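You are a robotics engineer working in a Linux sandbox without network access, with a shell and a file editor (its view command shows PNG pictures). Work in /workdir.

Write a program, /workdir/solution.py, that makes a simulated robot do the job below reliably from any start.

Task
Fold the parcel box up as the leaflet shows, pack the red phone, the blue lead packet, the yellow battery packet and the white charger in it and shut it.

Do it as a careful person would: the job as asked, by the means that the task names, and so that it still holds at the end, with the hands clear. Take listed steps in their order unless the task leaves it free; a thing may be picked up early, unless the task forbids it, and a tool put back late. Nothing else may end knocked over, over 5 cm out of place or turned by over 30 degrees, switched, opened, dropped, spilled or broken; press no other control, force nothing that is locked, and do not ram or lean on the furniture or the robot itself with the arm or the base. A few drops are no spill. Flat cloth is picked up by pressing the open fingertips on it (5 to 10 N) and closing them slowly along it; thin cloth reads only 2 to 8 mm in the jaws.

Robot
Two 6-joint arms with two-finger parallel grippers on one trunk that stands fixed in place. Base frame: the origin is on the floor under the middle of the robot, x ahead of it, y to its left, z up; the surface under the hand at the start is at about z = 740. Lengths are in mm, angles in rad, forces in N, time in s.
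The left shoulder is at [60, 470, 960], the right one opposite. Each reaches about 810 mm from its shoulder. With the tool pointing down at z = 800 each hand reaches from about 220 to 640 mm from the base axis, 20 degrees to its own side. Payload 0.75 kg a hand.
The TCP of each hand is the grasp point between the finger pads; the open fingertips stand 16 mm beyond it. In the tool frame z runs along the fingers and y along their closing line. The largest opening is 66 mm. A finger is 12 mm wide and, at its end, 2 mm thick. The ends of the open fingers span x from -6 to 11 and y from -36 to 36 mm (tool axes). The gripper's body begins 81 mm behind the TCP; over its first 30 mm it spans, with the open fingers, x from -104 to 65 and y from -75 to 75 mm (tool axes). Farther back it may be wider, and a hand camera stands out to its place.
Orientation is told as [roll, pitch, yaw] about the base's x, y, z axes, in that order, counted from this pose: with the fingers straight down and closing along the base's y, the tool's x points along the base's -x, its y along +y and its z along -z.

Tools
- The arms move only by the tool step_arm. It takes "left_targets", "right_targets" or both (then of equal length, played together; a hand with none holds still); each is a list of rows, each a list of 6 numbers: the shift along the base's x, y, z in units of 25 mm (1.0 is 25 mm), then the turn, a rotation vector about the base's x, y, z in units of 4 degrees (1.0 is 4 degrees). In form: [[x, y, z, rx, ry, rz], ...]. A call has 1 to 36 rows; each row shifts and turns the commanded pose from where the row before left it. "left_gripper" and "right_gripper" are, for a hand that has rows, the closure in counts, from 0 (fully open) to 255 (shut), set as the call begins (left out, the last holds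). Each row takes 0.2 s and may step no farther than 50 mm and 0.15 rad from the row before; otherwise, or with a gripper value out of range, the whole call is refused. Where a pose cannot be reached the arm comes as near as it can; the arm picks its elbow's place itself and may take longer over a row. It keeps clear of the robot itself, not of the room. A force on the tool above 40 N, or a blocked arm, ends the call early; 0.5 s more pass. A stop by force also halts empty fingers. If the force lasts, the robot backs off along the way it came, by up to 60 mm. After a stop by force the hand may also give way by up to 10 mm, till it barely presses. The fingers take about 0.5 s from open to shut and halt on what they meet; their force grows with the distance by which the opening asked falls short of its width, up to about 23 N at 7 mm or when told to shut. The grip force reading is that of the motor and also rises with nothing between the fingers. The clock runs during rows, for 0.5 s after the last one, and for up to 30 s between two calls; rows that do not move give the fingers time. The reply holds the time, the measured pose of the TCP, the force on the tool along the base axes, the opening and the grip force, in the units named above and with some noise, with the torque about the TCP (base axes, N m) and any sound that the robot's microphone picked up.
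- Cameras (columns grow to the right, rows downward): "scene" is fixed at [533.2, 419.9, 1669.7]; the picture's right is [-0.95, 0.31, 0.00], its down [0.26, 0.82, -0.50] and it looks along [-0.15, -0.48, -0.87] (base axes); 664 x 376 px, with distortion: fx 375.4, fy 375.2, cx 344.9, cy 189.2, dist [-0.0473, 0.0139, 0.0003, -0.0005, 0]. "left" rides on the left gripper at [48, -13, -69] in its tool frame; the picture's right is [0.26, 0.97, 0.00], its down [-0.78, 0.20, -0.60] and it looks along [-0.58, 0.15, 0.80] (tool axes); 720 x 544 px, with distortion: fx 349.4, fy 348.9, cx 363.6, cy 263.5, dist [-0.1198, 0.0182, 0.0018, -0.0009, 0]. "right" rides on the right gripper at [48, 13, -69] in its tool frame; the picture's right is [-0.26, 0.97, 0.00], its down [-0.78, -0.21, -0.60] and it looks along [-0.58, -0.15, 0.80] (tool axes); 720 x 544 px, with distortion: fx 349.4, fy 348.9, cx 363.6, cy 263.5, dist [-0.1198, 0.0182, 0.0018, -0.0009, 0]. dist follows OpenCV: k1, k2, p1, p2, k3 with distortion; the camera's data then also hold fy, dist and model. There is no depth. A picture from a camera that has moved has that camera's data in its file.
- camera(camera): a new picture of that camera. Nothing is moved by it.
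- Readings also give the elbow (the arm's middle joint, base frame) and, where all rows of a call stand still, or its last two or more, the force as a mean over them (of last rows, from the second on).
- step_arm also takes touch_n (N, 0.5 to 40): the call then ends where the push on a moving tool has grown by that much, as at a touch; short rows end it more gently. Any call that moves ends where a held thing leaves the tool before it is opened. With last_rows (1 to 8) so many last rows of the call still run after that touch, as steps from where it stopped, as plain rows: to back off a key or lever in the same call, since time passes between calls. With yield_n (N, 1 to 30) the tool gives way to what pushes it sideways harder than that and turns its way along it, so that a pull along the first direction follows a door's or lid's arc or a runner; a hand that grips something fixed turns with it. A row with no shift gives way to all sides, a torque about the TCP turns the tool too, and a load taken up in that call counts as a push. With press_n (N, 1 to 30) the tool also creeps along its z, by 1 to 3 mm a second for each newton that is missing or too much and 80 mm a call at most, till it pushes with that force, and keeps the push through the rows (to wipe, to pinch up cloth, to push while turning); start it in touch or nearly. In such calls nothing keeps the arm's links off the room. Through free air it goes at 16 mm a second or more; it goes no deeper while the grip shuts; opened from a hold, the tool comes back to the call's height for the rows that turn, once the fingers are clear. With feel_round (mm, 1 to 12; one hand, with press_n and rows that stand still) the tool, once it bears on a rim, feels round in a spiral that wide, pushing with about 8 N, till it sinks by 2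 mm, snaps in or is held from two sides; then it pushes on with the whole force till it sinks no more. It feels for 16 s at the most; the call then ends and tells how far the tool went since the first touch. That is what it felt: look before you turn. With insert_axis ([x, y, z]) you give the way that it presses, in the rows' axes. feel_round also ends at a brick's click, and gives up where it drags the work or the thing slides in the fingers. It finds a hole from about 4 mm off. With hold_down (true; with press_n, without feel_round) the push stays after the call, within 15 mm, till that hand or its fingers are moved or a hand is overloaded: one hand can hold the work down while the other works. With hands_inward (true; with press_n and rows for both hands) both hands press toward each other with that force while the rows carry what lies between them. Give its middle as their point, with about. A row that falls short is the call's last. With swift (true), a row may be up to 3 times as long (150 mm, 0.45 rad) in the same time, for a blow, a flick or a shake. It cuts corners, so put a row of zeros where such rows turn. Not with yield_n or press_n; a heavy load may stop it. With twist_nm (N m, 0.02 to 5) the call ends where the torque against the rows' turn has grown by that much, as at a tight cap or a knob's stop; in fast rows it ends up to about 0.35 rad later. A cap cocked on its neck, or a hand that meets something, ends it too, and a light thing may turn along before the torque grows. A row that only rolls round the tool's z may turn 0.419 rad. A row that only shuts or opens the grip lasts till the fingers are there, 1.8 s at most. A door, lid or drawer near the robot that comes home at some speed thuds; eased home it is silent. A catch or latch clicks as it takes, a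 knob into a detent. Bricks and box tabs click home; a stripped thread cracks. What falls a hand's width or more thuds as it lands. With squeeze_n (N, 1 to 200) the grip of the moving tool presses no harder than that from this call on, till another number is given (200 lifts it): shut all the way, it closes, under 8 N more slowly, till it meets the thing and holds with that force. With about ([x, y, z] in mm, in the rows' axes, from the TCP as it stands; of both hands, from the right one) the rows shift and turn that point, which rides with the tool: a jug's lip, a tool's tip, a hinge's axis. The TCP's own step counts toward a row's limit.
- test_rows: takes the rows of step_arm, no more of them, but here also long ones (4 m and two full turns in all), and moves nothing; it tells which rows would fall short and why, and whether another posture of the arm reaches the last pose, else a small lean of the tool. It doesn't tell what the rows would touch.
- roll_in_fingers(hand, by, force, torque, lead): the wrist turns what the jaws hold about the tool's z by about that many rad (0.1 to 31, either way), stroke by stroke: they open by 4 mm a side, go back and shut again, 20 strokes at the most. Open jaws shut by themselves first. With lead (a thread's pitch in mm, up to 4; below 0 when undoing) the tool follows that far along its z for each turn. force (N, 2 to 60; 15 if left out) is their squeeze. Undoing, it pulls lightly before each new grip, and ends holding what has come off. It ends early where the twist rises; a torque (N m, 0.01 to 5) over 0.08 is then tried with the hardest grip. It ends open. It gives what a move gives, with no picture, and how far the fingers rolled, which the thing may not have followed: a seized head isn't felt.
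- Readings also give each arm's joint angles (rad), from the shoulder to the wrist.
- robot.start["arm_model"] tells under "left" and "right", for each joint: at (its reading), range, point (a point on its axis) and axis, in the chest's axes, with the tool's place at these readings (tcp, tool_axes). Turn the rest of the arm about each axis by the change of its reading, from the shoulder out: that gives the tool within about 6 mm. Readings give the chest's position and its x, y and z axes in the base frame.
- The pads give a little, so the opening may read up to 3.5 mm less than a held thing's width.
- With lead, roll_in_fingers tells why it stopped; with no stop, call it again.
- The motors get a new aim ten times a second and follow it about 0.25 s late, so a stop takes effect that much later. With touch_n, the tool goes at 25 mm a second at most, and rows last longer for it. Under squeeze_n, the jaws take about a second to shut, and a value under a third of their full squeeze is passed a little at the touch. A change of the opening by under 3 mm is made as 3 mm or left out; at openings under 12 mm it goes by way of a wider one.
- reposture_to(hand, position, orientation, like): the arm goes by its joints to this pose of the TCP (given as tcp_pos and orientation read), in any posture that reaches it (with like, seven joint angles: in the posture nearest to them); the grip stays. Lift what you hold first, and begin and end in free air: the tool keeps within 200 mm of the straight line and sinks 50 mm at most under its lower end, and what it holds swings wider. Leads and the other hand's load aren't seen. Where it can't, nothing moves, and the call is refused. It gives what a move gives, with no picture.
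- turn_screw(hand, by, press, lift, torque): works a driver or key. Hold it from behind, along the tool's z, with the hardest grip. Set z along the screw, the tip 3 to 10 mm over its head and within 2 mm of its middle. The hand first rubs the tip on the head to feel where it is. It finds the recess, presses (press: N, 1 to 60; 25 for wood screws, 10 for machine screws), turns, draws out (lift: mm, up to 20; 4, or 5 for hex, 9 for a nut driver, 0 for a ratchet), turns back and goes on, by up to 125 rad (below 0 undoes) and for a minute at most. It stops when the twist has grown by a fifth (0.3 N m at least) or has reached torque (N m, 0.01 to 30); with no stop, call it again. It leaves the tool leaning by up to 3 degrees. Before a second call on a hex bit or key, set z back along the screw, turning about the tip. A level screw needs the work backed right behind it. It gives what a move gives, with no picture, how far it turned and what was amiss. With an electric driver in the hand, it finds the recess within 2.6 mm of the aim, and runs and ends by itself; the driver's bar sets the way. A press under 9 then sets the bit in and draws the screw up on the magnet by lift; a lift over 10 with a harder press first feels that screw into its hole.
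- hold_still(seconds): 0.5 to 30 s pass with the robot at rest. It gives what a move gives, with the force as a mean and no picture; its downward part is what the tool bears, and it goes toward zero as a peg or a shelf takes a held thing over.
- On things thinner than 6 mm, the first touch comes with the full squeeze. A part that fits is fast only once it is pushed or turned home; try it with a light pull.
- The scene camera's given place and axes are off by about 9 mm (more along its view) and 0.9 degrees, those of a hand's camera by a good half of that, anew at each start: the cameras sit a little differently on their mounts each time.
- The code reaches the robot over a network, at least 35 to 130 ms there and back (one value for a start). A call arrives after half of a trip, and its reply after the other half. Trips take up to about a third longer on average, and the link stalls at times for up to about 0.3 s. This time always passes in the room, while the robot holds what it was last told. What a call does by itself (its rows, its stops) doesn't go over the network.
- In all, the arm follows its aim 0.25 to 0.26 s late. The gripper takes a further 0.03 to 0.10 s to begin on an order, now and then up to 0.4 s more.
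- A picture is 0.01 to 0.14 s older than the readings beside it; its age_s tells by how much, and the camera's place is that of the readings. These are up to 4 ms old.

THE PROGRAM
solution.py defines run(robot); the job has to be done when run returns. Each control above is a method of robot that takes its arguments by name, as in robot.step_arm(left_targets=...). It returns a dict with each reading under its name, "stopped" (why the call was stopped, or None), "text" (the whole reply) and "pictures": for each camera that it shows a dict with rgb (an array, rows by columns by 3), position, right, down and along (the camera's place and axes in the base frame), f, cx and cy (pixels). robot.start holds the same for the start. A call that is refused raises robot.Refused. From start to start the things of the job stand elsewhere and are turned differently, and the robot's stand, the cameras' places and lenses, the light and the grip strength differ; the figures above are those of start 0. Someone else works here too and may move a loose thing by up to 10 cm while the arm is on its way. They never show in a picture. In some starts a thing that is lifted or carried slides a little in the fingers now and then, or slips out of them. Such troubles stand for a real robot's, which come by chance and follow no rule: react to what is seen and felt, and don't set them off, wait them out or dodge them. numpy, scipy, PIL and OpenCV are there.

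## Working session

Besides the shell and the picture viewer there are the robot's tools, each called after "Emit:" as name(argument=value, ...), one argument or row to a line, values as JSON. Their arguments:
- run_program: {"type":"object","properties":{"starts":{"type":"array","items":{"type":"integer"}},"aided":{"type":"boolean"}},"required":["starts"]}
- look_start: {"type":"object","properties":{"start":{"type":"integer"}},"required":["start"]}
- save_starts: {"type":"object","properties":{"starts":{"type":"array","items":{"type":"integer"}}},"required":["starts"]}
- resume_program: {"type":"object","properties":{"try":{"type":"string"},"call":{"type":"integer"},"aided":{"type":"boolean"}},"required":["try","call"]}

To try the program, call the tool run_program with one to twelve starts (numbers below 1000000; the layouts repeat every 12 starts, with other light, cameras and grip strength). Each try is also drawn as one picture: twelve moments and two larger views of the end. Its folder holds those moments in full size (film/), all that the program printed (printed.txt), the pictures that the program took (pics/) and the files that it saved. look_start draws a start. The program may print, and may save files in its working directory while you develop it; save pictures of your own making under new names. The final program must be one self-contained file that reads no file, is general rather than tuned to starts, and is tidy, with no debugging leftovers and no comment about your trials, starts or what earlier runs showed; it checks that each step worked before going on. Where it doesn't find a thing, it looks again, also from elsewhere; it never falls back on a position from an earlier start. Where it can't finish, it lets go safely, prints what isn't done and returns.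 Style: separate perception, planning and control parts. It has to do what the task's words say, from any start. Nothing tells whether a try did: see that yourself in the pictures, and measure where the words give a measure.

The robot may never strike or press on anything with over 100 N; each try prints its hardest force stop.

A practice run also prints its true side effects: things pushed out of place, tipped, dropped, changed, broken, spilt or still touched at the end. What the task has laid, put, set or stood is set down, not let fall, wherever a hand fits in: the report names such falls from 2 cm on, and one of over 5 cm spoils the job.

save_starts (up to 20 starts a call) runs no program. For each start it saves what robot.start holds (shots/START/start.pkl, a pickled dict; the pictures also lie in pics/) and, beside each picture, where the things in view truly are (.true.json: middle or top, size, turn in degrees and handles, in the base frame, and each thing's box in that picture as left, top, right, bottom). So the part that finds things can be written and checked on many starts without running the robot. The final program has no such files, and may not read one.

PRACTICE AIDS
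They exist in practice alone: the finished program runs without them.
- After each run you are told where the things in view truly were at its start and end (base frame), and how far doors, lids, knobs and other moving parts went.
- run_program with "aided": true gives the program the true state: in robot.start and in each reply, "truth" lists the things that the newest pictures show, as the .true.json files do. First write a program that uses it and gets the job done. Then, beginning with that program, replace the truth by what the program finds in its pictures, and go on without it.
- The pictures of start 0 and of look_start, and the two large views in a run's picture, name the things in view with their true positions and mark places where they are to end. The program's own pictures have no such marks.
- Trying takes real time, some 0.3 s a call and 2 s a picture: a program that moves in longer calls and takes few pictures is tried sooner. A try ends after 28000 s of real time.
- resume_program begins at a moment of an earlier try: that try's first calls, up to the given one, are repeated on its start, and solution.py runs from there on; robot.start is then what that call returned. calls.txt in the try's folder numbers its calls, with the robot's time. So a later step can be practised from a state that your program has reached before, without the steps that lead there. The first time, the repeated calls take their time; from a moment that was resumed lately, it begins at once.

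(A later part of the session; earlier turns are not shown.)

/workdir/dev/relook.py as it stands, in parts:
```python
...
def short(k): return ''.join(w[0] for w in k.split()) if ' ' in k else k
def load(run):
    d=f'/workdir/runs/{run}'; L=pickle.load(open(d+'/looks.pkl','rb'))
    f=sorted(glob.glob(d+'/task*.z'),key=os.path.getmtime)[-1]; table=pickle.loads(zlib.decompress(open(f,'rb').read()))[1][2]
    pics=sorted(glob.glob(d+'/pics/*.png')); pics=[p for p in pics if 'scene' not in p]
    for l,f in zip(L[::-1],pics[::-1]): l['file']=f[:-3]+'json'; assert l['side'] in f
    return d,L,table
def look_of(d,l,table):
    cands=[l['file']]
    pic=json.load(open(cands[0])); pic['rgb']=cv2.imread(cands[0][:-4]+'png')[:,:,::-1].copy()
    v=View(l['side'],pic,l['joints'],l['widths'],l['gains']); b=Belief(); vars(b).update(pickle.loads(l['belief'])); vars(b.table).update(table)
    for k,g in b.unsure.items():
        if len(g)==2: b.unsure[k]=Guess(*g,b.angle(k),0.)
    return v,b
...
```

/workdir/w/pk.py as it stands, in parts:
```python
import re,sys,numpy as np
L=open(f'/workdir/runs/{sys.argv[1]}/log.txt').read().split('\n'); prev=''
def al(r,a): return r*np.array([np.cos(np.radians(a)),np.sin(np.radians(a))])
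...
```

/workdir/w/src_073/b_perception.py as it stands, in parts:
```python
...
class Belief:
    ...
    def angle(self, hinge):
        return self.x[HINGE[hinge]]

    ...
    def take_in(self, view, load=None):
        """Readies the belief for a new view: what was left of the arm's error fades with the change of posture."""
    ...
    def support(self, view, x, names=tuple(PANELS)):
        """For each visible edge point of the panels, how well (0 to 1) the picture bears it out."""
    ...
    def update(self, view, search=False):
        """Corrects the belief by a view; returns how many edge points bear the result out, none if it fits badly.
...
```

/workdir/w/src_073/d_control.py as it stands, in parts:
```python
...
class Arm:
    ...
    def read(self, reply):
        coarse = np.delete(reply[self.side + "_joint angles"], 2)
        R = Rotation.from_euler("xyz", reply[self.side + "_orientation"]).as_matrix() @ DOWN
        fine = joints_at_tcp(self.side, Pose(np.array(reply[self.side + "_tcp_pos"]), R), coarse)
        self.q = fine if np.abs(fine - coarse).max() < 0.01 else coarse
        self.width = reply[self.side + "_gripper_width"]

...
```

```bash
cd /workdir && grep -n "^def \|^class \|^[A-Z_]* = " src/c_moves.py | head -120; sed -n '/^def fold_ear/,/^def crease_inner/p' src/c_moves.py | head -80
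```

```text
30:CLICK = "click"
31:MIDDLE = (TIP_MIDDLE, 0, 0)
32:SHUT = 0.0
33:SKIN = CARD / 2
36:def aim_at(p, R, point=MIDDLE, force=(0, 0, 0)):
41:def carried(frame, aim):
45:def raised(aim, height):
49:def backed(aim, distance):
53:def tool(azimuth, lean=0, spin=0):
58:def along(radius, angle, behind=0.0):
64:class Plane:
80:def flattened(hold):
85:def hold_aim(hold, angles, gap=0.0, force=0.0):
91:def landing(angles, hold):
104:def pinch_up(angles, hinge, plane, length, inset, roll=32):
128:def sweep_over(plane, length, start, end, radius, width=OPEN, roll=-2):
148:def overfold(angles, hinge, plane, length, upright, rest):
159:def fold_side(angles, sx, hold, flip):
170:def fold_ear(angles, sx, sy, hold, lean):
199:def crease_inner_wall(angles, hold, flip):
217:def strip_point(wall, top, inner, radius, behind=0.0):
222:def raise_front_wall(angles, hold, flip):
243:def roll_over(angles, plane):
266:def lock_front_wall(angles, hold, flip, press_roll, press_flip):
319:def lid_point(wall, lid, radius, behind=SKIN):
324:def raise_back_wall(angles, hold, flip):
350:def fold_wing(angles, sx, hold, flip):
358:def fold_flap(angles, hold, flip):
381:LID_CHAIN = ("back wall", "lid", "flap")
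384:def flap_point(wall, lid, flap, radius, behind=SKIN):
388:def lift_lid(angles, plane):
406:def scoop_lid(angles, plane):
424:def bring_lid_forward(angles, plane):
448:def on_lid(plane, lid, roll, width=OPEN, force=0):
452:def tuck_flap(angles, plane):
486:def shut_lid(angles, side, flip, back_flip):
526:def grasp_aim(name, grasp, rise=0.0, force=0.0):
532:def pull_aim(name, grasp, rise=0.0, force=0.0):
538:def grasp_opening(name):
542:def berth_frame(name):
546:def set_down(name, grasp, frame):
556:def stow(angles, name, take, azimuth):
568:FLIPS = (1, -1)
569:SKEWED = (1, -1, 0.9, -0.9, 1.1, -1.1)
572:def variants(script, *choices):
576:def side_step(sx):
581:def ear_step(sx, sy):
587:def front_steps():
595:def back_step():
600:def lid_steps():
610:FOLDING = [side_step(1), side_step(-1), *(ear_step(sx, sy) for sy in (1, -1) for sx in (1, -1)), *front_steps(), back_step()]
611:CLOSING = lid_steps()
def fold_ear(angles, sx, sy, hold, lean):
    """Swings an ear in with one finger, then pinches it against its side so that it comes to rest square."""
    side, name, R = OTHER[hold.side], ear_name(sx, sy), tool(-90 * sy, lean)

    def at(inward, forward, pad, height=15):
        point = (sx * (SIDE_X - inward), sy * (EAR_Y - forward), height)
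        return aim_at(point, R, (TIP_BACK, sx * sy * pad, 0))

    def behind_ear(angle, gap=SKIN, height=15):
        reach, inward = along(42, angle, gap)
        return at(inward, -reach, OPEN / 2, height)

    yield hold
    yield Look(side, [name])
    if angles[name] < 50:
        yield Approach(side, behind_ear(angles[name], 14, 85), OPEN)
        yield Move(side, [behind_ear(angles[name], 14)], pace=12, free=True)
        yield Move(side, [behind_ear(angle) for angle in np.linspace(angles[name], 108, 9)], pace=10, wait=1.2)
        yield Move(side, [at(40, -66, OPEN / 2)], pace=12)
    else:
        yield Approach(side, at(30, -66, -OPEN / 2, 85), OPEN)
    yield Move(side, [at(30, forward, -OPEN / 2) for forward in (-66, 0, 30)], pace=12)
    yield Move(side, [at(10 - SKIN, 38, 0)], 20, wait=6)
    straighten = [at(inward, 45, OPEN / 2, height) for inward, height in ((-8, 45), (4, 45), (4, 45), (-4, 50), (-4, 100))]
    yield Move(side, [at(20, 45, 0), *straighten], OPEN, pace=12, free=True)
    yield Expect({side_name(sx): (70, 89, 104), name: (-40, 89, 120)})
    yield Look(side, [side_name(sx), name])


def crease_inner_wall(angles, hold, flip):
```

```bash
cd /workdir && sed -n '/^def berth_frame/,$p' src/c_moves.py; grep -n "THINGS" -A8 src/a_model.py | head -50
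```

```text
def berth_frame(name):
    return on_table((*THINGS[name].berth, 0), CARD)


def set_down(name, grasp, frame):
    def at(rise, force=0):
        return carried(frame, grasp_aim(name, grasp, rise, force))

    yield Move(grasp.side, [at(CARRY), at(28)], pace=10, free=True)
    yield Move(grasp.side, [at(0), at(0, 3)], pace=4)
    yield Move(grasp.side, [at(0)], THINGS[name].size[0] + 4, wait=0.4)
    yield Move(grasp.side, [at(110)], pace=10, free=True)


def stow(angles, name, take, azimuth):
    put = take._replace(azimuth=azimuth)
    yield Take(name, take)
    yield Approach(put.side, carried(berth_frame(name), grasp_aim(name, put, CARRY)), None)
    yield from set_down(name, put, berth_frame(name))


# ---- the leaflet's steps ----

# The least angles that show a step to be done, and the scripts that can do it. Where the angles don't tell all,
# the script also has to have run to its end.
Step = namedtuple("Step", "name least options angles_tell", defaults=(True,))
FLIPS = (1, -1)
SKEWED = (1, -1, 0.9, -0.9, 1.1, -1.1)


def variants(script, *choices):
    return [lambda angles, chosen=chosen: script(angles, *chosen) for chosen in itertools.product(*choices)]


def side_step(sx):
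    holds = [Hold(side, "base", -18 * sx, 68 * HANDED[side], -90 * HANDED[side], lean) for lean in (33, 24) for side in SIDES]
    return Step(f"fold up the {side_name(sx)}", {side_name(sx): 85}, variants(fold_side, [sx], holds, FLIPS))


def ear_step(sx, sy):
    side, wall = ("left", "front wall") if sy > 0 else ("right", "back wall")
    holds = [Hold(side, wall, 0, -108 * sy, 90 * sy, lean) for lean in (30, 20)]
    return Step(f"turn in the {ear_name(sx, sy)}", {ear_name(sx, sy): 82}, variants(fold_ear, [sx], [sy], holds, (30, 24)))


def front_steps():
    near, middle, far = ([Hold("right", "base", 0, y, -90, lean, 0, 12) for lean in (33, 25)] for y in (20, 36, 76))
    return [Step("crease the inner wall", {"inner wall": 55}, variants(crease_inner_wall, near + middle, FLIPS), False),
            Step("raise the front wall", {"front wall": 28}, variants(raise_front_wall, near, FLIPS)),
            Step("lock the front wall", {"front wall": 83, "wall top": 65, "inner wall": 85},
                 variants(lock_front_wall, far, FLIPS, (34, 27), FLIPS))]


def back_step():
    holds = [Hold("left", "base", 0, 8, 90, lean, 180) for lean in (33, 25)]
    return Step("raise the back wall", {"back wall": 22, "lid": 7}, variants(raise_back_wall, holds, FLIPS))


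def lid_steps():
    def holds(x):
        return [Hold("left", "lid", x, 164, 90, lean) for lean in (33, 25)]

    wings = [Step(f"fold in the {wing_name(sx)}", {wing_name(sx): 93}, variants(fold_wing, [sx], holds(-8 * sx), SKEWED))
             for sx in (1, -1)]
    return [*wings, Step("crease the tuck flap", {"flap": 45}, variants(fold_flap, holds(8), FLIPS)),
            Step("shut the lid", {"back wall": 82, "lid": 86}, variants(shut_lid, ["left"], FLIPS, FLIPS))]


FOLDING = [side_step(1), side_step(-1), *(ear_step(sx, sy) for sy in (1, -1) for sx in (1, -1)), *front_steps(), back_step()]
CLOSING = lid_steps()
308:THINGS = {
309-    "red phone": Thing((49, 112, 17), (49, 5)),
310-    "blue lead packet": Thing((42, 85, 20), (-3, -14)),
311-    "yellow battery packet": Thing((44, 66, 16), (-52, 32)),
312-    "white charger": Thing((40, 52, 24), (-52, -32)),
313-}
314:THING_SOLIDS = {name: block((-w / 2, -l / 2, 0), (w / 2, l / 2, h)) for name, ((w, l, h), _) in THINGS.items()}
315:THING_TOPS = {name: block((1 - w / 2, 1 - l / 2, h - 1), (w / 2 - 1, l / 2 - 1, h)) for name, ((w, l, h), _) in THINGS.items()}
```

```bash
cd /workdir && sed -n 1,168p src/c_moves.py; sed -n 518,545p src/c_moves.py
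```

```text
# ======================================================================================
# Planning: what the hands do at each fold
#
# A script is a generator of the actions below, told in the box frame. It reads the hinge angles from a dict that
# is kept up to date while it runs, so the same script can be rehearsed and then performed.
# ======================================================================================

# A pose of the tip, and a force to push with at a point of the tip frame.
Aim = namedtuple("Aim", "p R force point")
# Goes to an aim through free air and looks at the box from there.
Approach = namedtuple("Approach", "side aim grip")
# Follows the aims at pace (mm a row) and stays for wait (s). A free move ends out of touch.
Move = namedtuple("Move", "side aims grip squeeze pace wait free", defaults=(None, None, 8, 0, False))
# Presses harder, along the aim's force at first, till the hand is at the aim, and stays there.
Push = namedtuple("Push", "side aim wait")
# Presses a panel onto the table with both fingertips and stays so.
Hold = namedtuple("Hold", "side panel x y azimuth lean spin width force", defaults=(0, OPEN, 19))
# Takes a hand out of the way.
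Leave = namedtuple("Leave", "side")
# Tells for some hinges the lowest, likeliest and highest angle that they may have now. Given CLICK, it holds only if
# one has been heard; given a side, only if that hand has got to its aim.
Expect = namedtuple("Expect", "ranges given", defaults=(None,))
# Looks, from elsewhere if need be, till these hinges' angles are known.
Look = namedtuple("Look", "side hinges", defaults=((),))
# Picks a thing up from wherever it lies.
Take = namedtuple("Take", "name grasp")

CLICK = "click"
MIDDLE = (TIP_MIDDLE, 0, 0)
SHUT = 0.0
SKIN = CARD / 2


def aim_at(p, R, point=MIDDLE, force=(0, 0, 0)):
    """The aim that puts a point of the tip frame at p, pushing there with the force."""
    return Aim(np.asarray(p, float) - R @ point, R, np.asarray(force, float), np.asarray(point, float))


def carried(frame, aim):
    return Aim(*compose(frame, aim), frame.R @ aim.force, aim.point)


def raised(aim, height):
    return Aim(aim.p + height * UP, aim.R, np.zeros(3), aim.point)


def backed(aim, distance):
    return Aim(aim.p - distance * aim.R[:, 2], aim.R, np.zeros(3), aim.point)


def tool(azimuth, lean=0, spin=0):
    """The fingers lean toward the azimuth, their closing line level; with no spin the camera looks that way too."""
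    return yaw(azimuth) @ pitch(-lean) @ yaw(spin) @ DOWN


def along(radius, angle, behind=0.0):
    """The point (u, z) that far along a panel raised by the angle, and behind it on its outer side."""
    c, s = cos_sin(angle)
    return np.array([radius * c + behind * s, radius * s - behind * c])


class Plane:
    """Aims in the upright plane across a hinge: u runs outward from the hinge, z up from it.

    The fingers close along u. Roll tips the wrist inward; pad tells how far outward from between the fingers
    the meant point lies; flip turns the hand about its fingers by that many quarter turns, about one either way."""

    def __init__(self, side, hinge, azimuth, flip):
        self.side, self.azimuth, self.flip = side, azimuth, flip
        self.origin, self.outward = np.r_[hinge, SKIN], np.r_[cos_sin(azimuth), 0]

    def aim(self, point, roll, pad, push=(0, 0)):
        R = yaw(self.azimuth) @ pitch(-roll) @ tool(90 * self.flip)
        return aim_at(self.origin + point[0] * self.outward + point[1] * UP, R, (TIP_MIDDLE, -np.sign(self.flip) * pad, 0),
                      push[0] * self.outward + push[1] * UP)


def flattened(hold):
    """The hinges that a hold takes down with it."""
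    return [name for name in ("back wall", "lid") if hold.panel in carried_by(name)]


def hold_aim(hold, angles, gap=0.0, force=0.0):
    corner = (TIP_MIDDLE if not hold.lean else TIP_BACK if hold.spin else TIP_FRONT, 0, 0)
    point = place(panel_poses(angles)[hold.panel], [(hold.x, hold.y, CARD + gap)])[0] if angles else (hold.x, hold.y, CARD + gap)
    return aim_at(point, tool(hold.azimuth, hold.lean, hold.spin), corner, (0, 0, -force))


def landing(angles, hold):
    """Brings a hand down for a hold."""
    def at(share, gap=0.0, force=0.0):
        return hold_aim(hold, {name: share * angles[name] for name in flattened(hold)}, gap, force)

    yield Approach(hold.side, raised(at(1, 8), 55), hold.width)
    yield Move(hold.side, [at(1, 8)], pace=12, free=True)
    if sum(angles[name] for name in flattened(hold)) > 3:
        yield Move(hold.side, [at(share) for share in (1, 0.8, 0.6, 0.4, 0.2, 0.05)], pace=10)
    yield Move(hold.side, [at(0), at(0, 0, hold.force)], pace=4)
    yield Expect({name: (0, 0, 0) for name in flattened(hold) if angles[name] > 1})


def pinch_up(angles, hinge, plane, length, inset, roll=32):
    """Starts a crease: one fingertip presses just inside it, the other squeezes the panel's edge and lifts it."""
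    side, span = plane.side, length + inset - 2

    def at(roll, width, force=0, rise=0, pull=0):
        return plane.aim((-inset - 1, SKIN + rise), roll, -width / 2 - 1, (-pull, -force))

    if angles[hinge] < 7:
        yield Approach(side, at(-2, OPEN, rise=45), OPEN)
    for _ in range(3):
        if angles[hinge] >= 7:
            return
        yield Move(side, [at(-2, OPEN, rise=8)], pace=12, free=True)
        yield Move(side, [at(-2, OPEN), at(-2, OPEN, 20)], pace=3)
        yield Move(side, [at(-2, span + 2, 22, pull=4)], span - 18, 18, wait=0.8)
        yield Move(side, [at(0.6 * roll, span - 1, 20, pull=4), at(roll, span - 3, 18, pull=3)], wait=4)
        yield Move(side, [at(0.7 * roll, span, 8), at(0.4 * roll, span, 4)], squeeze=6)
        yield Move(side, [at(0.2 * roll, OPEN, rise=3), at(-2, OPEN, rise=8), at(-2, OPEN, rise=45)], OPEN, free=True)
        yield Expect({hinge: (-2, 14, 36)})
        yield Look(side, [hinge])
    if angles[hinge] < 7:
        raise Trouble(f"the {hinge} does not come up")


def sweep_over(plane, length, start, end, radius, width=OPEN, roll=-2):
    """Takes a raised panel by its edge with the outer finger's pad, and over to the end angle."""
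    def at(point):
        return plane.aim(point, roll, width / 2)

    height, start = along(length, start)[1], start if start > 45 else min(start, 12)
    edge = along(length, start)
    beside = np.array([edge[0] + 9, max(edge[1] - 12, 1)])
    yield Approach(plane.side, at((beside[0], height + 32)), width)
    yield Move(plane.side, [at(beside + (0, 10))], pace=12, free=True)
    path = [beside]
    for angle in [*np.arange(start, end - 3, 10), end]:
        if angle <= 90:
            u, z = along(length - 7, angle)
            path.append((u, max(z - 1.5 * (length - 7 - radius), 1)))
        else:
            path.append(along(radius, angle, SKIN))
    yield Move(plane.side, [at(point) for point in path], pace=9)


def overfold(angles, hinge, plane, length, upright, rest):
    """Folds a panel so far past the rest angle that it springs back to it."""
    radius, end = length - 12, min((rest + 1) / 0.6, 172)
    yield from sweep_over(plane, length, angles[hinge], end, radius)
    yield Push(plane.side, plane.aim(along(radius, end, SKIN), -2, OPEN / 2, along(1, end + 90)), 6)
    back = [along(radius, angle, 3) for angle in np.arange(end - 20, 105, -20)]
    back += [(-upright, radius), (-upright, length + 8), (15, length + 45)]
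    yield Move(plane.side, [plane.aim(point, -2, OPEN / 2) for point in back], pace=14, free=True)
    yield Expect({hinge: (min(angles[hinge], 70) - 20, rest, 120)})


def fold_side(angles, sx, hold, flip):
    name, ears = side_name(sx), [ear_name(sx, sy) for sy in (1, -1)]
    plane = Plane(OTHER[hold.side], (sx * SIDE_X, -52 * np.sign(hold.y)), 90 - 90 * sx, flip)
    rest = 90.5 if angles[name] < 70 else 93
    yield hold
    yield from pinch_up(angles, name, plane, SIDE_LENGTH, 5.5)
    yield from overfold(angles, name, plane, SIDE_LENGTH, 8, rest)
    yield Expect({ear: (-50, -20, 6) for ear in ears})
    yield Look(plane.side, [name])



# ---- things ----

Grasp = namedtuple("Grasp", "side azimuth lean spin")
CARRY, HOVER, PULL_OPENING = 75.0, 85.0, 22.0


def grasp_aim(name, grasp, rise=0.0, force=0.0):
    """The aim for holding a thing across its width, in the thing's frame."""
    point = (0, 0, THINGS[name].size[2] / 2 - 2 + rise)
    return aim_at(point, tool(grasp.azimuth, grasp.lean, grasp.spin), force=(0, 0, -force))


def pull_aim(name, grasp, rise=0.0, force=0.0):
    """The aim for pressing the fingertips on a thing's top, in the thing's frame."""
    return aim_at((0, 0, THINGS[name].size[2] + rise), tool(grasp.azimuth, grasp.lean, grasp.spin),
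                  (TIP_BACK if grasp.spin else TIP_FRONT, 0, 0), (0, 0, -force))


def grasp_opening(name):
    return min(THINGS[name].size[0] + 18, OPEN)


def berth_frame(name):
    return on_table((*THINGS[name].berth, 0), CARD)
```

```bash
cd /workdir && cat dev/hook.py; cat dev/state.py; cat dev/relook.py; ls runs | tail -30 | tr '\n' ' '
```

```text
import pickle, time, zlib, traceback, os
np.set_printoptions(precision=0, suppress=True, linewidth=250)
def short(k): return ''.join(w[0] for w in k.split()) if ' ' in k else k
class Proxy:
    def __init__(s, robot, n=0): s.r=robot; s.start=robot.start; s.Refused=robot.Refused; s.n=n; s.truth={}; s.last=robot.start; s.note(robot.start)
    def note(s, r):
        if r.get('truth'): s.truth={t['name'].replace('parcel box ','').replace('lid wing','wing').replace('lid flap','flap'):t for t in r['truth']}
    def __getattr__(s, name):
        def call(**k):
            r=getattr(s.r,name)(**k); s.n+=1; s.last=r; s.note(r)
            with open('texts.txt','a') as f: print(f'#{s.n}',name,{a:(np.round(np.sum(v,0)*([25]*3+[4]*3)).tolist(),len(v)) if 'targets' in a else v for a,v in k.items()},'|',r['text'].split('truth')[0].replace('\n',' | '),file=f)
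            extra=[l for l in r['text'].split('\n') if l.startswith('heard') or 'short by' in l]
            if r['stopped'] or extra: LOG(f"#{s.n} ! {(r['stopped'] or '')[:90]} {str(extra).replace('hand out of reach, approached as far as the arm can:','')}")
            return r
        return call
def LOG(*a):
    with open('log.txt','a') as f: print(*a,file=f)
def dev_run(robot, resume=None, stop=None, fix=False, most=4, calls=600, peek=None):
    P=Proxy(robot); job=Job(P); first=0; looks=[]; T0=time.time()
    if resume:
        first=resume[1]; P.n,state=pickle.loads(zlib.decompress(open(f'/workdir/runs/{resume[0]}/task{first}.z','rb').read()))
        for obj,d in zip((job.rig,job.belief,job.belief.table,job.hands),state): vars(obj).update(d)
    b,h,rig=job.belief,job.hands,job.rig; n0=P.n
    for k,g in b.unsure.items():
        if len(g)==2: b.unsure[k]=Guess(*g,b.angle(k),0.)
    def state(): return [{k:v for k,v in vars(o).items() if k not in('robot','rig','belief','planner','table') and not callable(v)} for o in (rig,b,b.table,h)]
    def errs():
        T=P.truth; o=''
        if 'parcel box' in T: t=T['parcel box']; o=f"d{np.r_[b.spot[:2]-t['centre'][:2],wrap(b.spot[2]-t['yaw'])]} "
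        return o+' '.join(f"{short(k)}={T[k]['now']:.0f}"+(f"({b.angle(k):.0f}{'?'*(k in b.unsure)})" if abs(b.angle(k)-T[k]['now'])>2.5 or k in b.unsure else '') for k in HINGES if k in T and (abs(T[k]['now'])>2 or abs(b.angle(k))>2))
    view0=rig.view
    def view(side,reply=None):
        v=view0(side,reply)
        looks.append(dict(n=P.n,side=side,joints=v.joints,widths=v.widths,gains=rig.gains[side],truth=P.truth,load=h.loads[side],belief=pickle.dumps({k:v for k,v in vars(b).items() if k!='table' and not callable(v)})))
        return v
    rig.view=view; obs0=h.observe
    def observe(side,search=False):
        t=time.process_time(); v,ok=obs0(side,search); LOG(f"#{P.n} look {side[0]} {'ok' if ok else 'BAD'} {errs()}"+(f' t{time.process_time()-t:.0f}' if time.process_time()-t>4 else ''))
        if fix:
            for k in HINGES:
                if k in P.truth and k not in b.unsure and abs(P.truth[k]['now']-b.angle(k))>6 and b.doubt(k)>0: b.expect(k,P.truth[k]['now'],3); LOG('   FIXED',k)
            h.angles.update(b.angles())
        return v,ok
    h.observe=observe; fol0=h.follow
    def follow(side,aims,*a,**k):
        try: fol0(side,aims,*a,**k)
        finally: f=b.frame; arm=rig.arms[side]; tip=h.tip(side); LOG(f"#{P.n}   {side[0]} {(tip.p-f.p)@f.R} e{(tip.p-aims[-1].p)@f.R} F{np.array(P.last[side+'_ft_force'])@f.R} ff{aims[-1].force@f.R} w{arm.width:.0f} g{P.last[side+'_grasp_force']:.0f}")
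    def follow2(side,aims,*a,**k):
        follow(side,aims,*a,**k)
        if peek and peek[0]<=P.n<=peek[1]: P.camera(camera='scene'); LOG('      peek',errs())
    h.follow=follow2
    def traced(obj,name,say):
        f0=getattr(obj,name)
        def f(*a):
            r=f0(*a); LOG(f'#{P.n} {name}',say(r,*a)); return r
        setattr(obj,name,f)
    def thing(r,name,views):
        t=P.truth.get(name); s=b.things.get(name)
        return name,r,s,b.packed.get(name),t and (t['centre'],t['yaw'],t['tilt'])
    traced(b,'find_on_table',thing); traced(b,'find_in_box',thing)
    traced(h,'drag',lambda r,holds,way:f"{[tuple(x[:7]) for x in holds]} {way[0]} {way[-1]} got {b.spot}"); traced(h,'hold',lambda r,*holds:f'{[tuple(x[:7]) for x in holds]} {b.spot}')
    rec0=job.recover
    troubles=[]
    def recover(t,*a):
        LOG(f'#{P.n} TROUBLE',t); troubles.append(t)
        if len(troubles)>most or P.n-n0>calls: raise RuntimeError('too much trouble')
        return rec0(t,*a)
    job.recover=recover; marks=[]
    try:
        for k,(name,f) in list(enumerate(job.tasks()))[first:stop]:
            open(f'task{k}.z','wb').write(zlib.compress(pickle.dumps((P.n,state())))); LOG(f'== {k} {name} #{P.n} t{time.time()-T0:.0f}'); marks.append(k)
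            f()
        print('DONE')
    except Exception as e:
        print('FAILED in',marks[-1],repr(e)); LOG('FAILED',traceback.format_exc())
    try:
        open(f'task{marks[-1]+1}.z','wb').write(zlib.compress(pickle.dumps((P.n,state())))); LOG(f'== end #{P.n} t{time.time()-T0:.0f}')
        job.let_go()
        for side in SIDES: h.park(side)
    except Exception as e: print('let go',repr(e))
    pickle.dump(looks,open('looks.pkl','wb'))
import zlib,io
class U(pickle.Unpickler):
    def find_class(s,m,n): return globals()[n] if m=='prog' else super().find_class(m,n)
def load_state(run,task):
    n,state=U(io.BytesIO(zlib.decompress(open(f'/workdir/runs/{run}/task{task}.z','rb').read()))).load()
    b=Belief(); vars(b).update(state[1]); vars(b.table).update(state[2]); return b,Planner(b)
"""replays logged looks: relook.py RUN_startS [n,n,...|u|all] [draw]"""
exec(open('/workdir/dev/lib.py').read())
import types,json,zlib,os
m=sys.modules['prog']=types.ModuleType('prog'); m.__dict__.update(globals())
def short(k): return ''.join(w[0] for w in k.split()) if ' ' in k else k
def load(run):
    d=f'/workdir/runs/{run}'; L=pickle.load(open(d+'/looks.pkl','rb'))
    f=sorted(glob.glob(d+'/task*.z'),key=os.path.getmtime)[-1]; table=pickle.loads(zlib.decompress(open(f,'rb').read()))[1][2]
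    pics=sorted(glob.glob(d+'/pics/*.png')); pics=[p for p in pics if 'scene' not in p]
    for l,f in zip(L[::-1],pics[::-1]): l['file']=f[:-3]+'json'; assert l['side'] in f
    return d,L,table
def look_of(d,l,table):
    cands=[l['file']]
    pic=json.load(open(cands[0])); pic['rgb']=cv2.imread(cands[0][:-4]+'png')[:,:,::-1].copy()
    v=View(l['side'],pic,l['joints'],l['widths'],l['gains']); b=Belief(); vars(b).update(pickle.loads(l['belief'])); vars(b.table).update(table)
    for k,g in b.unsure.items():
        if len(g)==2: b.unsure[k]=Guess(*g,b.angle(k),0.)
    return v,b
OFF={}
def report(b,T,keys): return ' '.join(f"{short(k)}={T[k]['now'] if k in T else np.nan:.0f}({b.angle(k):.0f}"+(f"?{b.unsure[k].angle:.0f}:{b.unsure[k].credit:.1f}" if k in b.unsure else '')+')' for k in keys)
if __name__=='__main__':
    d,L,table=load(sys.argv[1]); sel=sys.argv[2]; ims=[]
    for l in L:
        if sel not in('u','all') and l['n'] not in eval(sel+','): continue
        if sel=='u' and not pickle.loads(l['belief'])['unsure'] or l['n']<15: continue
        v,b=look_of(d,l,table)
        if v is None: print(l['n'],'no picture'); continue
        keys=list(b.unsure); t=time.process_time(); b.take_in(v,l['load']); r=b.update(v); T=l['truth']
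        keys+=[k for k in HINGES if k in T and k not in keys and abs(T[k]['now']-b.angle(k))>4]
        print(l['n'],l['side'][0],f'{r:.0f}',report(b,T,keys),f't{time.process_time()-t:.1f}',flush=True)
        if len(sys.argv)>3: ims.append(draw(b,v,tag=str(l['n'])))
    if ims: sheet(ims,min(3,len(ims)))
069_start8 070_start8 071_start8 072_start12 072_start13 072_start14 072_start15 072_start16 072_start17 072_start18 072_start19 072_start20 072_start21 072_start22 072_start23 073_start24 073_start25 073_start26 073_start27 073_start28 073_start29 073_start30 073_start31 073_start32 073_start33 073_start34 073_start35 074_start24 074_start29 074_start34 
```

```bash
cd /workdir && grep -H "TROUBLE" runs/0[5-7]*/log.txt | grep -v "made out" | sed 's/runs\///; s/\/log.txt//' | cut -c1-150 | grep -i "left the tool\|moved\|longer\|missed" | tail -40; ls runs/073_start31; grep -n "" runs/073_start31/printed.txt | head; sed -n 1,60p src/a_model.py | grep -n "SIDE_X\|BACK_Y\|CARD" ; grep -n "SIDE_X\b.*=\|BACK_Y.*=\|CARD.*=" src/a_model.py | head
```

```text
054_start8:#58 TROUBLE the fingers missed the white charger
054_start8:#65 TROUBLE the white charger has been moved
058_start0:#16 TROUBLE the red phone is no longer where it was
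058_start0:#26 TROUBLE the red phone is no longer where it was
058_start0:#42 TROUBLE the red phone is no longer where it was
058_start10:#140 TROUBLE the fingers missed the red phone
058_start10:#149 TROUBLE the red phone has been moved
058_start2:#360 TROUBLE the fingers missed the yellow battery packet
058_start2:#368 TROUBLE the yellow battery packet is no longer where it was
058_start4:#386 TROUBLE the fingers missed the yellow battery packet
058_start4:#391 TROUBLE the yellow battery packet has been moved
058_start6:#143 TROUBLE the fingers missed the yellow battery packet
058_start6:#150 TROUBLE the yellow battery packet has been moved
058_start7:#282 TROUBLE the fingers missed the yellow battery packet
058_start7:#290 TROUBLE the yellow battery packet has been moved
058_start8:#20 TROUBLE stopped in row 5 (left hand): the held thing left the tool
063_start11:#316 TROUBLE the fingers missed the yellow battery packet
063_start11:#329 TROUBLE the yellow battery packet has been moved
063_start8:#319 TROUBLE stopped in row 7 (left hand): the held thing left the tool
072_start12:#23 TROUBLE the red phone has been moved
072_start14:#30 TROUBLE the fingers missed the yellow battery packet
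072_start14:#43 TROUBLE the yellow battery packet has been moved
072_start15:#294 TROUBLE the fingers missed the blue lead packet
072_start15:#300 TROUBLE the blue lead packet has been moved
072_start20:#30 TROUBLE the fingers missed the blue lead packet
072_start20:#37 TROUBLE the blue lead packet has been moved
072_start22:#153 TROUBLE the fingers missed the yellow battery packet
072_start22:#337 TROUBLE the yellow battery packet has been moved
074_start29:#171 TROUBLE the red phone has been moved
074_start34:#138 TROUBLE the fingers missed the red phone
074_start34:#147 TROUBLE the red phone is no longer where it was
calls.txt
film
film.png
pics
printed.txt
solution.py
1:Trying again: stopped in row 13 (left hand): the force on the tool passed its limit at 40 N.
2:Trying again: stopped in row 16 (left hand): the held thing left the tool.
3:The box is packed and shut.
229:CARD = 2.6
230:SIDE_X, SIDE_LENGTH, EAR_Y = 101.5, 55.1, 78.3
232:BACK_Y, LID_Y, FLAP_Y, FLAP_EDGE = 81.6, 136.8, 290.5, 339.0
```

```bash
cd /workdir && sed -n 222,315p src/a_model.py; grep -n "left the tool" -B8 -A6 runs/073_start31/calls.txt | cut -c1-220 | tail -40; grep -l "left the tool" runs/07*/printed.txt
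```

```text
    """The hand as (solid, pose) pairs, fingers first."""
    fingers = [(part[sign], finger_pose(tip, sign, width)) for sign in (-1, 1) for part in (FINGER_ENDS, FINGER_ROOTS)]
    return fingers + [(solid, tip) for solid in HAND_BODY]


# ---- the box (flat, in the box frame) ----

CARD = 2.6
SIDE_X, SIDE_LENGTH, EAR_Y = 101.5, 55.1, 78.3
FRONT_Y, TOP_Y, INNER_Y, INNER_EDGE = -81.7, -136.7, -143.3, -196.2
BACK_Y, LID_Y, FLAP_Y, FLAP_EDGE = 81.6, 136.8, 290.5, 339.0
WING_X, WING_LENGTH = 98.0, 47.5

Panel = namedtuple("Panel", "parent hinge axis solid")


def panel(parent, hinge, outward, outline):
    solid = Solid([(x, y, z) for x, y in outline for z in (0, CARD)])
    return Panel(parent, np.r_[hinge, CARD / 2], np.cross(np.r_[outward, 0], UP), solid)


def strip(half_width, near, far, far_half_width=None):
    tapered = far_half_width or half_width
    return [(-half_width, near), (half_width, near), (tapered, far), (-tapered, far)]


def side_name(sx):
    return "right side" if sx > 0 else "left side"


def wing_name(sx):
    return "right wing" if sx > 0 else "left wing"


def ear_name(sx, sy):
    return f"{'right' if sx > 0 else 'left'} {'back' if sy > 0 else 'front'} ear"


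def box_panels():
    ear = [(105, EAR_Y), (154.7, EAR_Y), (154.7, 118), (144, 137.5), (105, 137.5)]
    wing = [(WING_X, 143), (108, 144.5), (117, 150.5), (126.5, 161), (136.5, 177.5), (145.5, 197),
            (145.5, 266.5), (WING_X, 283.5)]
    panels = {
        "base": panel(None, (0, 0), (0, 1), strip(SIDE_X, FRONT_Y, BACK_Y)),
        "front wall": panel("base", (0, FRONT_Y), (0, -1), strip(102.8, FRONT_Y, TOP_Y)),
        "wall top": panel("front wall", (0, TOP_Y), (0, -1), strip(96.7, TOP_Y, INNER_Y)),
        "inner wall": panel("wall top", (0, INNER_Y), (0, -1), strip(96.7, INNER_Y, INNER_EDGE)),
        "back wall": panel("base", (0, BACK_Y), (0, 1), strip(102.8, BACK_Y, LID_Y)),
        "lid": panel("back wall", (0, LID_Y), (0, 1), strip(WING_X, LID_Y, FLAP_Y)),
        "flap": panel("lid", (0, FLAP_Y), (0, 1), strip(94, FLAP_Y, FLAP_EDGE, 82)),
    }
    for sx in (1, -1):
        side = [(sx * x, y) for x in (SIDE_X, SIDE_X + SIDE_LENGTH) for y in (-EAR_Y, EAR_Y)]
        panels[side_name(sx)] = panel("base", (sx * SIDE_X, 0), (sx, 0), side)
        panels[wing_name(sx)] = panel("lid", (sx * WING_X, 0), (sx, 0), [(sx * x, y) for x, y in wing])
        for sy in (1, -1):
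            panels[ear_name(sx, sy)] = panel(side_name(sx), (0, sy * EAR_Y), (0, sy), [(sx * x, sy * y) for x, y in ear])
    return panels


PANELS = box_panels()
HINGES = [name for name in PANELS if name != "base"]


def panel_poses(angles, frame=Pose(np.zeros(3), np.eye(3))):
    """Where each flat panel is carried by the hinge angles (a dict; those left out are flat)."""
    poses = {"base": frame}
    for name in HINGES:
        parent, hinge, axis, _ = PANELS[name]
        R = turn(axis * np.radians(angles.get(name, 0.0)))
        poses[name] = compose(poses[parent], Pose(hinge - R @ hinge, R))
    return poses


def carried_by(hinge):
    """The panels that turn with a hinge."""
    names = [hinge]
    for name in HINGES:
        if PANELS[name].parent in names:
            names.append(name)
    return names


# ---- the things to pack: width, length and height, and their place in the box ----

Thing = namedtuple("Thing", "size berth")
THINGS = {
    "red phone": Thing((49, 112, 17), (49, 5)),
    "blue lead packet": Thing((42, 85, 20), (-3, -14)),
    "yellow battery packet": Thing((44, 66, 16), (-52, 32)),
    "white charger": Thing((40, 52, 24), (-52, -32)),
}
THING_SOLIDS = {name: block((-w / 2, -l / 2, 0), (w / 2, l / 2, h)) for name, ((w, l, h), _) in THINGS.items()}
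THING_TOPS = {name: block((1 - w / 2, 1 - l / 2, h - 1), (w / 2 - 1, l / 2 - 1, h)) for name, ((w, l, h), _) in THINGS.items()}
runs/073_start31/printed.txt
runs/073_start34/printed.txt
```

```bash
cd /workdir && cat runs/073_start34/printed.txt; head -5 runs/073_start31/calls.txt | cut -c1-200; grep -c "" runs/073_start31/calls.txt; grep -n "TROUBLE stopped in row . (left hand): the held" -B7 -A10 runs/063_start8/log.txt | cut -c1-200; cat dev/dry2.py; cat dev/mc.py
```

```text
Trying again: stopped in row 7 (left hand): the held thing left the tool.
Trying again: the left front ear can't be made out.
The box is packed and shut.
1 8.0 s step_arm
2 8.1 s camera
3 12.4 s step_arm
4 12.5 s camera
5 20.5 s step_arm
471
271-#313   l [ -1. -37.  79.] e[-1.  1. -0.] F[-8.  6. -4.] ff[0. 0. 0.] w66 g0
272-#315 find_on_table ('red phone', True, array([610., 356.,  60.]), None, ([599.0, 361.0, 748.0], -120.0, 0))
273-#316   l [-155. -384.   39.] e[ 1. -1. -1.] F[10. -1.  1.] ff[0. 0. 0.] w66 g0
274-#317   l [-159. -380.    6.] e[1. 0. 0.] F[ 9. -2.  3.] ff[0. 0. 0.] w66 g0
275-#318   l [-161. -380.    7.] e[-1.  1.  1.] F[ 5. -1.  3.] ff[0. 0. 0.] w48 g22
276-#319 ! stopped in row 7 (left hand): the held thing left the tool; the commanded pose is now the  []
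277-#319   l [-161. -379.   68.] e[ -0.   2. -13.] F[ 2.  0. -0.] ff[0. 0. 0.] w0 g16
278:#319 TROUBLE stopped in row 7 (left hand): the held thing left the tool
279-#320   l [-149. -386.  153.] e[ 1. -1. -4.] F[ 1.  1. -6.] ff[0. 0. 0.] w66 g0
280-#321 look l ok d[ 5. -2.  0.] bw=42 lid=16 flap=18 rbe=90 ls=91 lbe=89 lfe=90
281-#323 look l BAD d[ 5. -2.  0.] fw=90 wt=82(86) iw=97(93) bw=42 lid=16 flap=18 rfe=90 lfe=90
282-#323 find_in_box ('red phone', False, None, None, ([603.0, 358.0, 748.0], -120.0, 0))
283-#323 find_on_table ('red phone', True, array([605., 358.,  58.]), None, ([603.0, 358.0, 748.0], -120.0, 0))
284-#325 find_on_table ('red phone', True, array([615., 352.,  60.]), None, ([603.0, 358.0, 748.0], -120.0, 0))
285-#326   l [-165. -380.   39.] e[-0.  0. -1.] F[10. -2.  2.] ff[0. 0. 0.] w66 g0
286-#327   l [-168. -378.    5.] e[ 1.  0. -1.] F[ 9. -2.  3.] ff[0. 0. 0.] w66 g0
287-#328   l [-170. -377.    5.] e[-1.  1. -1.] F[ 9. -1.  1.] ff[0. 0. 0.] w48 g22
288-#329   l [-167. -376.   79.] e[ 2.  2. -3.] F[ 1. -0. -5.] ff[0. 0. 0.] w48 g22
"""kinematic dry run of the whole job on a surveyed scene"""
exec(open('/workdir/dev/lib.py').read())
import traceback
def dry(s,verbose=False):
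    class A:
        def __init__(a,side): a.side=side; a.q=a.goal=PARK.copy(); a.wrench=np.zeros(6); a.width=66.; a.lag=lambda:0
    class R:
        def __init__(r): r.arms={h:A(h) for h in SIDES}; r.calls=r.rows=r.pics=0; r.worst=[99,99]
        def view(r,side,reply=None): r.pics+=1
        clicks=0
        def play(r,paths,grip=None,squeeze=None,free=False,carrying=False):
          r.clicks+=1
          for side,path in paths.items():
            a=r.arms[side]; r.calls+=-(-len(path)//36); r.rows+=len(path)
            if grip is not None and not squeeze or grip==0: a.width=grip if grip or not r.thing else r.thing
            for q,w in path[::3]+path[-1:]:
                c=job.planner.clearances(side,q,a.width,job.hands.bodies(OTHER[side])); r.worst=np.minimum(r.worst,c[[0,3]]+[99*(len(paths)>1),0])
            a.q=a.goal=path[-1][0]; a.wrench=path[-1][1]
    job=Job.__new__(Job); job.rig=rig=R(); job.belief=b=scene(s); job.planner=Planner(b); job.hands=h=Hands(rig,b,job.planner); job.done=[]; rig.thing=0
    def observe(side,search=False): rig.pics+=1; b.unsure={}; return None,True
    h.observe=observe; b.take_in=lambda *a:None
    def fot(name,v): rig.thing=THINGS[name].size[0]-1; return True
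    def fib(name,v): rig.thing=0; b.packed[name]=np.r_[THINGS[name].berth,0]; return True
    b.find_on_table=fot; b.find_in_box=fib; out=[]
    d0=h.drag
    def drag(holds,way): out.append('  drag '+' + '.join(f'{hold.side[0]} {hold.panel}{hold.x},{hold.y} az{hold.azimuth} l{hold.lean} s{hold.spin}' for hold in holds)+f' -> {way[-1].round()}'); d0(holds,way)
    h.drag=drag; m0=job.move_aside
    def aside(*a): old=dict(b.things); m0(*a); out.extend(f'  aside {n} {old[n].round()} -> {b.things[n].round()}' for n in old if (old[n]!=b.things[n]).any()); rig.thing=0
    job.move_aside=aside; p0=h.pull
    def pull(n,g,way): out.append(f'  pull {n} {tuple(g)} {way[0].round()} -> {way[-1].round()}'); p0(n,g,way); rig.thing=0
    h.pull=pull
    def rec(t,*a): raise RuntimeError(t)
    job.recover=rec; T=time.time()
    for name,f in list(job.tasks())[1:]:
        t=time.time(); rig.worst=[99,99]
        try: f()
        except Exception as e:
            out.append(f'FAIL {name}: {e}')
            if verbose or not isinstance(e,(RuntimeError,Trouble)): out.append(traceback.format_exc()[-900:])
            break
        if verbose or rig.worst[0]<5 or rig.worst[1]<0: out.append(f'{name} t{time.time()-t:.0f} gap/room {rig.worst}')
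    print(f'== {s} {scene(s).spot.round()} calls {rig.calls} rows {rig.rows} pics {rig.pics} t{time.time()-T:.0f}\n'+'\n'.join(out),flush=True)
    return job
if __name__=='__main__':
    for s in sys.argv[1:]: dry(int(s.rstrip('v')),s.endswith('v'))
"""dry runs with things moved at random: python dev/mc.py seed layout..."""
import sys
args=sys.argv[1:]; src=open('/workdir/dev/dry2.py').read().split("if __name__")[0]; exec(src)
scene0=scene
seed=int(args[0])
for k,s in enumerate(args[1:]):
    if ':' in s: s,k=s.split(':'); k=int(k)
    rng=np.random.default_rng(seed*1000+k)
    b=scene0(int(s))
    for n in b.things: b.things[n]=b.things[n]+rng.normal(0,2,3)
    b.x[SPOT]+=rng.normal(0,[2,2,.5])
    for _ in range(200):
        n=list(b.things)[rng.integers(4)]; old=b.things[n]
        d=np.r_[along(rng.uniform(30,100),rng.uniform(0,360)),rng.uniform(-25,25)]
        b.things[n]=old+d; bodies=dict(zip(b.things,b.thing_bodies()))
        if gap([bodies[n]],[v for m,v in bodies.items() if m!=n]+b.box_bodies())>6 and b.table.at(b.table.inset,place(bodies[n][1],bodies[n][0].corners)).min()>5: break
        b.things[n]=old
    print('seed',seed,k,'moved',n,d.round())
    state=pickle.dumps((b.x,b.P,b.things,vars(b.table)))
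    def scene(s):
        b=Belief(); b.x,b.P,b.things,t=pickle.loads(state); vars(b.table).update(t); return b
    job=dry(int(s))
```

```bash
cd /workdir && cat > dev/veto.py <<'EOF'
"""support of settled hinges, right and wrong: veto.py run..."""
exec(open('/workdir/dev/relook.py').read().split("if __name__")[0])
for run in sys.argv[1:]:
    d,L,table=load(run)
    for l in L:
        un=pickle.loads(l['belief'])['unsure']
        if not un or l['n']<15: continue
        v,b=look_of(d,l,table); keys=list(b.unsure); b.take_in(v,l['load']); r=b.update(v); T=l['truth']
        if not r: continue
        for k in keys:
            if k in b.unsure or k not in T: continue
            e,s=b.support(v,b.x,[k]); o=[]
            for dd in (-30,30):
                x=b.x.copy(); x[HINGE[k]]+=dd; s2=b.support(v,x,[k])[1]; o+=[len(s2),round(s2.mean(),2) if len(s2) else -1]
            print(run,l['n'],short(k),round(T[k]['now']),round(b.angle(k)),len(s),round(s.mean(),2) if len(s) else -1,*o,flush=True)
EOF
(OMP_NUM_THREADS=1 timeout 550 python dev/veto.py 072_start1{2,3,4,5,6,7} 074_start29 > w/v1.txt 2>&1 &  OMP_NUM_THREADS=1 timeout 550 python dev/veto.py 072_start{18,19,20,21,22,23} 074_start34 > w/v2.txt 2>&1; wait); cat w/v1.txt w/v2.txt | wc -l; cat w/v1.txt w/v2.txt | awk '$7<0.6' | head -60
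```

```text
533
072_start12 554 lid 60 62 0 -1 0 -1 15 0.53
072_start13 61 rfe -22 -20 0 -1 0 -1 0 -1
072_start13 434 lid 59 59 0 -1 0 -1 22 0.9
072_start14 497 lid 59 61 0 -1 0 -1 25 0.84
072_start15 64 rfe -20 -20 0 -1 0 -1 0 -1
072_start15 440 bw 6 5 0 -1 6 0.4 0 -1
072_start15 457 lid 59 59 0 -1 0 -1 25 0.82
072_start16 57 rbe -27 -20 0 -1 0 -1 8 0.28
072_start16 452 lid 59 59 0 -1 0 -1 28 0.65
072_start17 95 rfe -24 -20 0 -1 0 -1 0 -1
072_start17 468 lid 57 58 0 -1 0 -1 21 0.85
072_start19 56 rfe -21 -20 0 -1 0 -1 0 -1
072_start19 412 lid 59 58 0 -1 0 -1 19 0.56
072_start20 324 fw 54 32 0 -1 3 0.29 18 0.0
072_start20 340 fw 54 40 0 -1 3 0.0 19 0.0
072_start20 366 wt 3 10 0 -1 1 0.05 19 0.0
072_start20 384 wt 3 6 0 -1 1 0.08 19 0.0
072_start21 52 rbe -27 -20 0 -1 0 -1 0 -1
072_start22 470 lid 59 59 0 -1 0 -1 31 0.63
072_start23 44 rbe -23 -20 0 -1 0 -1 0 -1
072_start23 444 lid 61 63 0 -1 0 -1 8 0.45
```

```bash
cd /workdir && cat w/v1.txt w/v2.txt | awk '$6>0' | sort -k7 -n | head -14; echo; cat w/v1.txt w/v2.txt | awk '($4-$5)>6 || ($5-$4)>6'; echo; cat w/v1.txt w/v2.txt | awk '$8>5{print $9} $10>5{print $11}' | sort -n | awk '{a[NR]=$1} END{print a[int(NR*.25)],a[int(NR*.5)],a[int(NR*.75)],a[int(NR*.9)]}'; sed -n '/^== 8/,/^== 10/p' runs/072_start20/log.txt | cut -c1-170 | grep -v "^#[0-9]*   [lr]" | head -50
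```

```text
072_start14 431 lid 4 5 3 0.67 2 0.27 3 0.59
072_start13 415 flap 53 53 25 0.7 25 0.0 23 0.14
074_start34 145 lfe -33 -7 11 0.7 22 0.75 13 0.22
072_start18 347 lid 13 12 4 0.71 4 0.0 4 0.4
074_start34 153 lfe -33 -3 19 0.72 22 0.85 15 0.2
072_start13 427 flap 53 54 39 0.73 19 0.0 39 0.46
072_start16 249 lid 0 0 4 0.74 1 0.0 4 0.22
072_start17 112 ls 89 88 9 0.74 6 0.0 17 0.23
072_start21 301 lid 12 13 4 0.74 2 0.0 4 0.43
072_start21 173 iw 11 9 25 0.75 25 0.02 25 0.02
072_start23 331 lid 12 13 4 0.75 2 0.0 4 0.48
072_start19 312 lid 12 12 4 0.76 4 0.21 3 0.16
072_start20 324 iw 44 54 39 0.76 42 0.51 22 0.36
072_start21 243 lid 0 0 3 0.77 1 0.0 4 0.2

072_start14 511 flap 93 102 1 1.0 22 0.1 19 1.0
072_start16 57 rbe -27 -20 0 -1 0 -1 8 0.28
074_start29 177 lfe -35 -1 12 0.8 21 0.61 15 0.27
072_start20 290 iw 37 44 18 1.0 12 0.0 41 0.02
072_start20 324 fw 54 32 0 -1 3 0.29 18 0.0
072_start20 324 wt 3 66 19 1.0 19 0.35 20 0.93
072_start20 324 iw 44 54 39 0.76 42 0.51 22 0.36
072_start20 340 fw 54 40 0 -1 3 0.0 19 0.0
072_start20 349 wt 3 16 23 1.0 0 -1 21 1.0
072_start20 349 iw 44 34 47 0.95 20 0.0 31 0.24
072_start20 366 wt 3 10 0 -1 1 0.05 19 0.0
072_start20 366 iw 44 37 19 1.0 21 0.02 42 0.22
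072_start21 52 rbe -27 -20 0 -1 0 -1 0 -1
072_start22 162 lfe -34 -3 11 0.84 22 0.92 15 0.33
072_start22 407 rw 101 111 33 0.87 20 0.03 32 0.61
072_start22 487 flap 92 100 18 1.0 20 0.09 18 1.0
072_start23 193 iw 88 79 13 1.0 11 0.0 34 0.39
072_start23 207 iw 39 31 22 1.0 14 0.16 43 0.07
072_start23 353 rw 22 15 14 0.99 14 0.07 13 0.05
074_start34 145 lfe -33 -7 11 0.7 22 0.75 13 0.22
074_start34 153 lfe -33 -3 19 0.72 22 0.85 15 0.2

0.0 0.07 0.29 0.54
== 8 raise the front wall #277 t878
#280 look r ok d[-2. -3. -1.] wt=3(-0) iw=77 rs=78(88) rbe=80(92) rfe=89 ls=73(93) lbe=84(89) lfe=90
#282 hold [('right', 'base', 0, 20, -90, 33, 0)] [429. -23. 178.]
#284 look l ok d[-0. -4. -1.] wt=3(0) iw=77 rs=78(84) rbe=80(92) rfe=89 ls=73(93) lbe=84(89) lfe=90
#290 look l ok d[ 1. -1. -0.] fw=46(42) wt=2 iw=37(44) rs=78(83) rbe=80(92) rfe=89 ls=73(94) lbe=84(90) lfe=90
== 9 lock the front wall #290 t913
#293 look r ok d[ 2. -2. -0.] fw=46(43) wt=2 iw=37(44) rs=78(83) rbe=80(84) rfe=89 ls=73(94) lbe=84(89) lfe=90
#295 hold [('right', 'base', 0, 76, -90, 33, 0)] [435. -20. 179.]
#297 look l ok d[ 6. -2. -0.] fw=46 wt=2 iw=37(42) rs=78(82) rbe=80(84) ls=73(92) lbe=84(89) lfe=90(86)
#304 TROUBLE the left arm is held up
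#307 look l BAD d[ 7. -3.  1.] fw=53(45?) wt=3(-0?) iw=44(42?) rbe=78(84) rfe=89 lbe=83(89) lfe=90(86)
#309 look l ok d[ 4. -3.  0.] iw=44 rs=77 rbe=78(83) ls=73(90) lbe=83(89)
#311 look r ok d[ 4. -1.  0.] fw=53(42) iw=44 rs=77 rbe=78 rfe=89 ls=73(90) lbe=83(88) lfe=90(86)
#313 hold [('right', 'base', 0, 76, -90, 33, 0)] [436. -18. 178.]
#315 look l ok d[ 5. -3.  0.] fw=53(42) wt=3(57) iw=44 rs=77 rbe=78 ls=73(89) lbe=83(88) lfe=90(86)
#321 TROUBLE the left arm is held up
#324 look l ok d[ 8. -0. -1.] fw=54(32) wt=3(66) iw=44(54) rbe=78 rfe=89(92) lbe=84 lfe=90(85)
#327 look r ok d[ 5. -1. -0.] fw=54(34) iw=44(53) rs=78 rbe=78 rfe=89(92) ls=73(79) lbe=84 lfe=90(85)
#329 hold [('right', 'base', 0, 76, -90, 33, 0)] [435. -18. 178.]
#331 look l ok d[ 5. -6.  0.] fw=54(39) wt=3(61) iw=44(53) rs=78 rbe=78 ls=73(78) lbe=84 lfe=90(86)
#337 TROUBLE the left arm is held up
#340 look l ok d[ 4. -1. -0.] fw=54(40) wt=3(61?) iw=44(53?) rbe=75(79) rfe=89(92) lbe=84 lfe=90(86)
#341 look l ok d[ 4. -1. -0.] fw=54(40) wt=3(61?) iw=44(53?) rbe=75(79) rfe=89(92) lbe=84 lfe=90(86)
#343 look l ok d[ 3. -1. -0.] wt=3(61?) iw=44(53?) rs=78 rbe=75(79) ls=75 lbe=84
#345 look l ok d[ 3. -2. -0.] wt=3(61?) iw=44(53?) rs=78 rbe=75 ls=75 lbe=84
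#347 look l ok d[ 4. -2. -0.] rs=78 rbe=75 rfe=89 ls=75 lbe=84
#349 look l ok d[ 4. -3. -0.] wt=3(16) iw=44(34) rs=78 rbe=75 ls=75 lbe=84
#351 look r ok d[ 4. -2. -0.] fw=54(51) iw=44(34) rs=78 rbe=75 rfe=89 ls=75 lbe=84 lfe=90(86)
#353 hold [('right', 'base', 0, 76, -90, 33, 0)] [439. -17. 177.]
#355 look l ok d[ 4. -1.  0.] fw=54 wt=3(16) iw=44(33) rs=78 rbe=75 ls=75 lbe=84 lfe=90(86)
#362 TROUBLE the left arm is held up
#365 look l ok d[ 4. -1. -0.] fw=54 wt=3(16?) iw=44(33?) rbe=75 rfe=90 lbe=85 lfe=90
#366 look l ok d[ 4. -1. -0.] fw=54 wt=3(10) iw=44(37) rbe=75 rfe=90 lbe=85 lfe=90
#369 look r ok d[ 5. -1. -0.] fw=54 iw=44(37) rs=79 rbe=75 rfe=90 ls=74 lbe=85 lfe=90
#371 hold [('right', 'base', 0, 76, -90, 33, 0)] [441. -16. 177.]
#373 look l ok d[ 4. -0. -0.] fw=54 wt=3(10) iw=44(37) rs=79 rbe=75 ls=74 lbe=85 lfe=90
#380 TROUBLE the left arm is held up
#383 look l ok d[ 4. -2.  0.] fw=54 wt=3(10?) iw=44(37?) rbe=75 rfe=89 lbe=85 lfe=90
#384 look l ok d[ 4. -2.  0.] fw=54 wt=3(6) iw=44(41) rbe=75 rfe=89 lbe=85 lfe=90
FAILED Traceback (most recent call last):
  File "prog", line 2754, in dev_run
    f()
    ~^^
  File "prog", line 2660, in <lambda>
    yield step.name, lambda k=k: self.fold(FOLDING[k:])
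                                 ~~~~~~~~~^^^^^^^^^^^^^
  File "prog", line 2620, in fold
    raise Trouble(f"could not {step.name}")
prog.Trouble: could not lock the front wall
```

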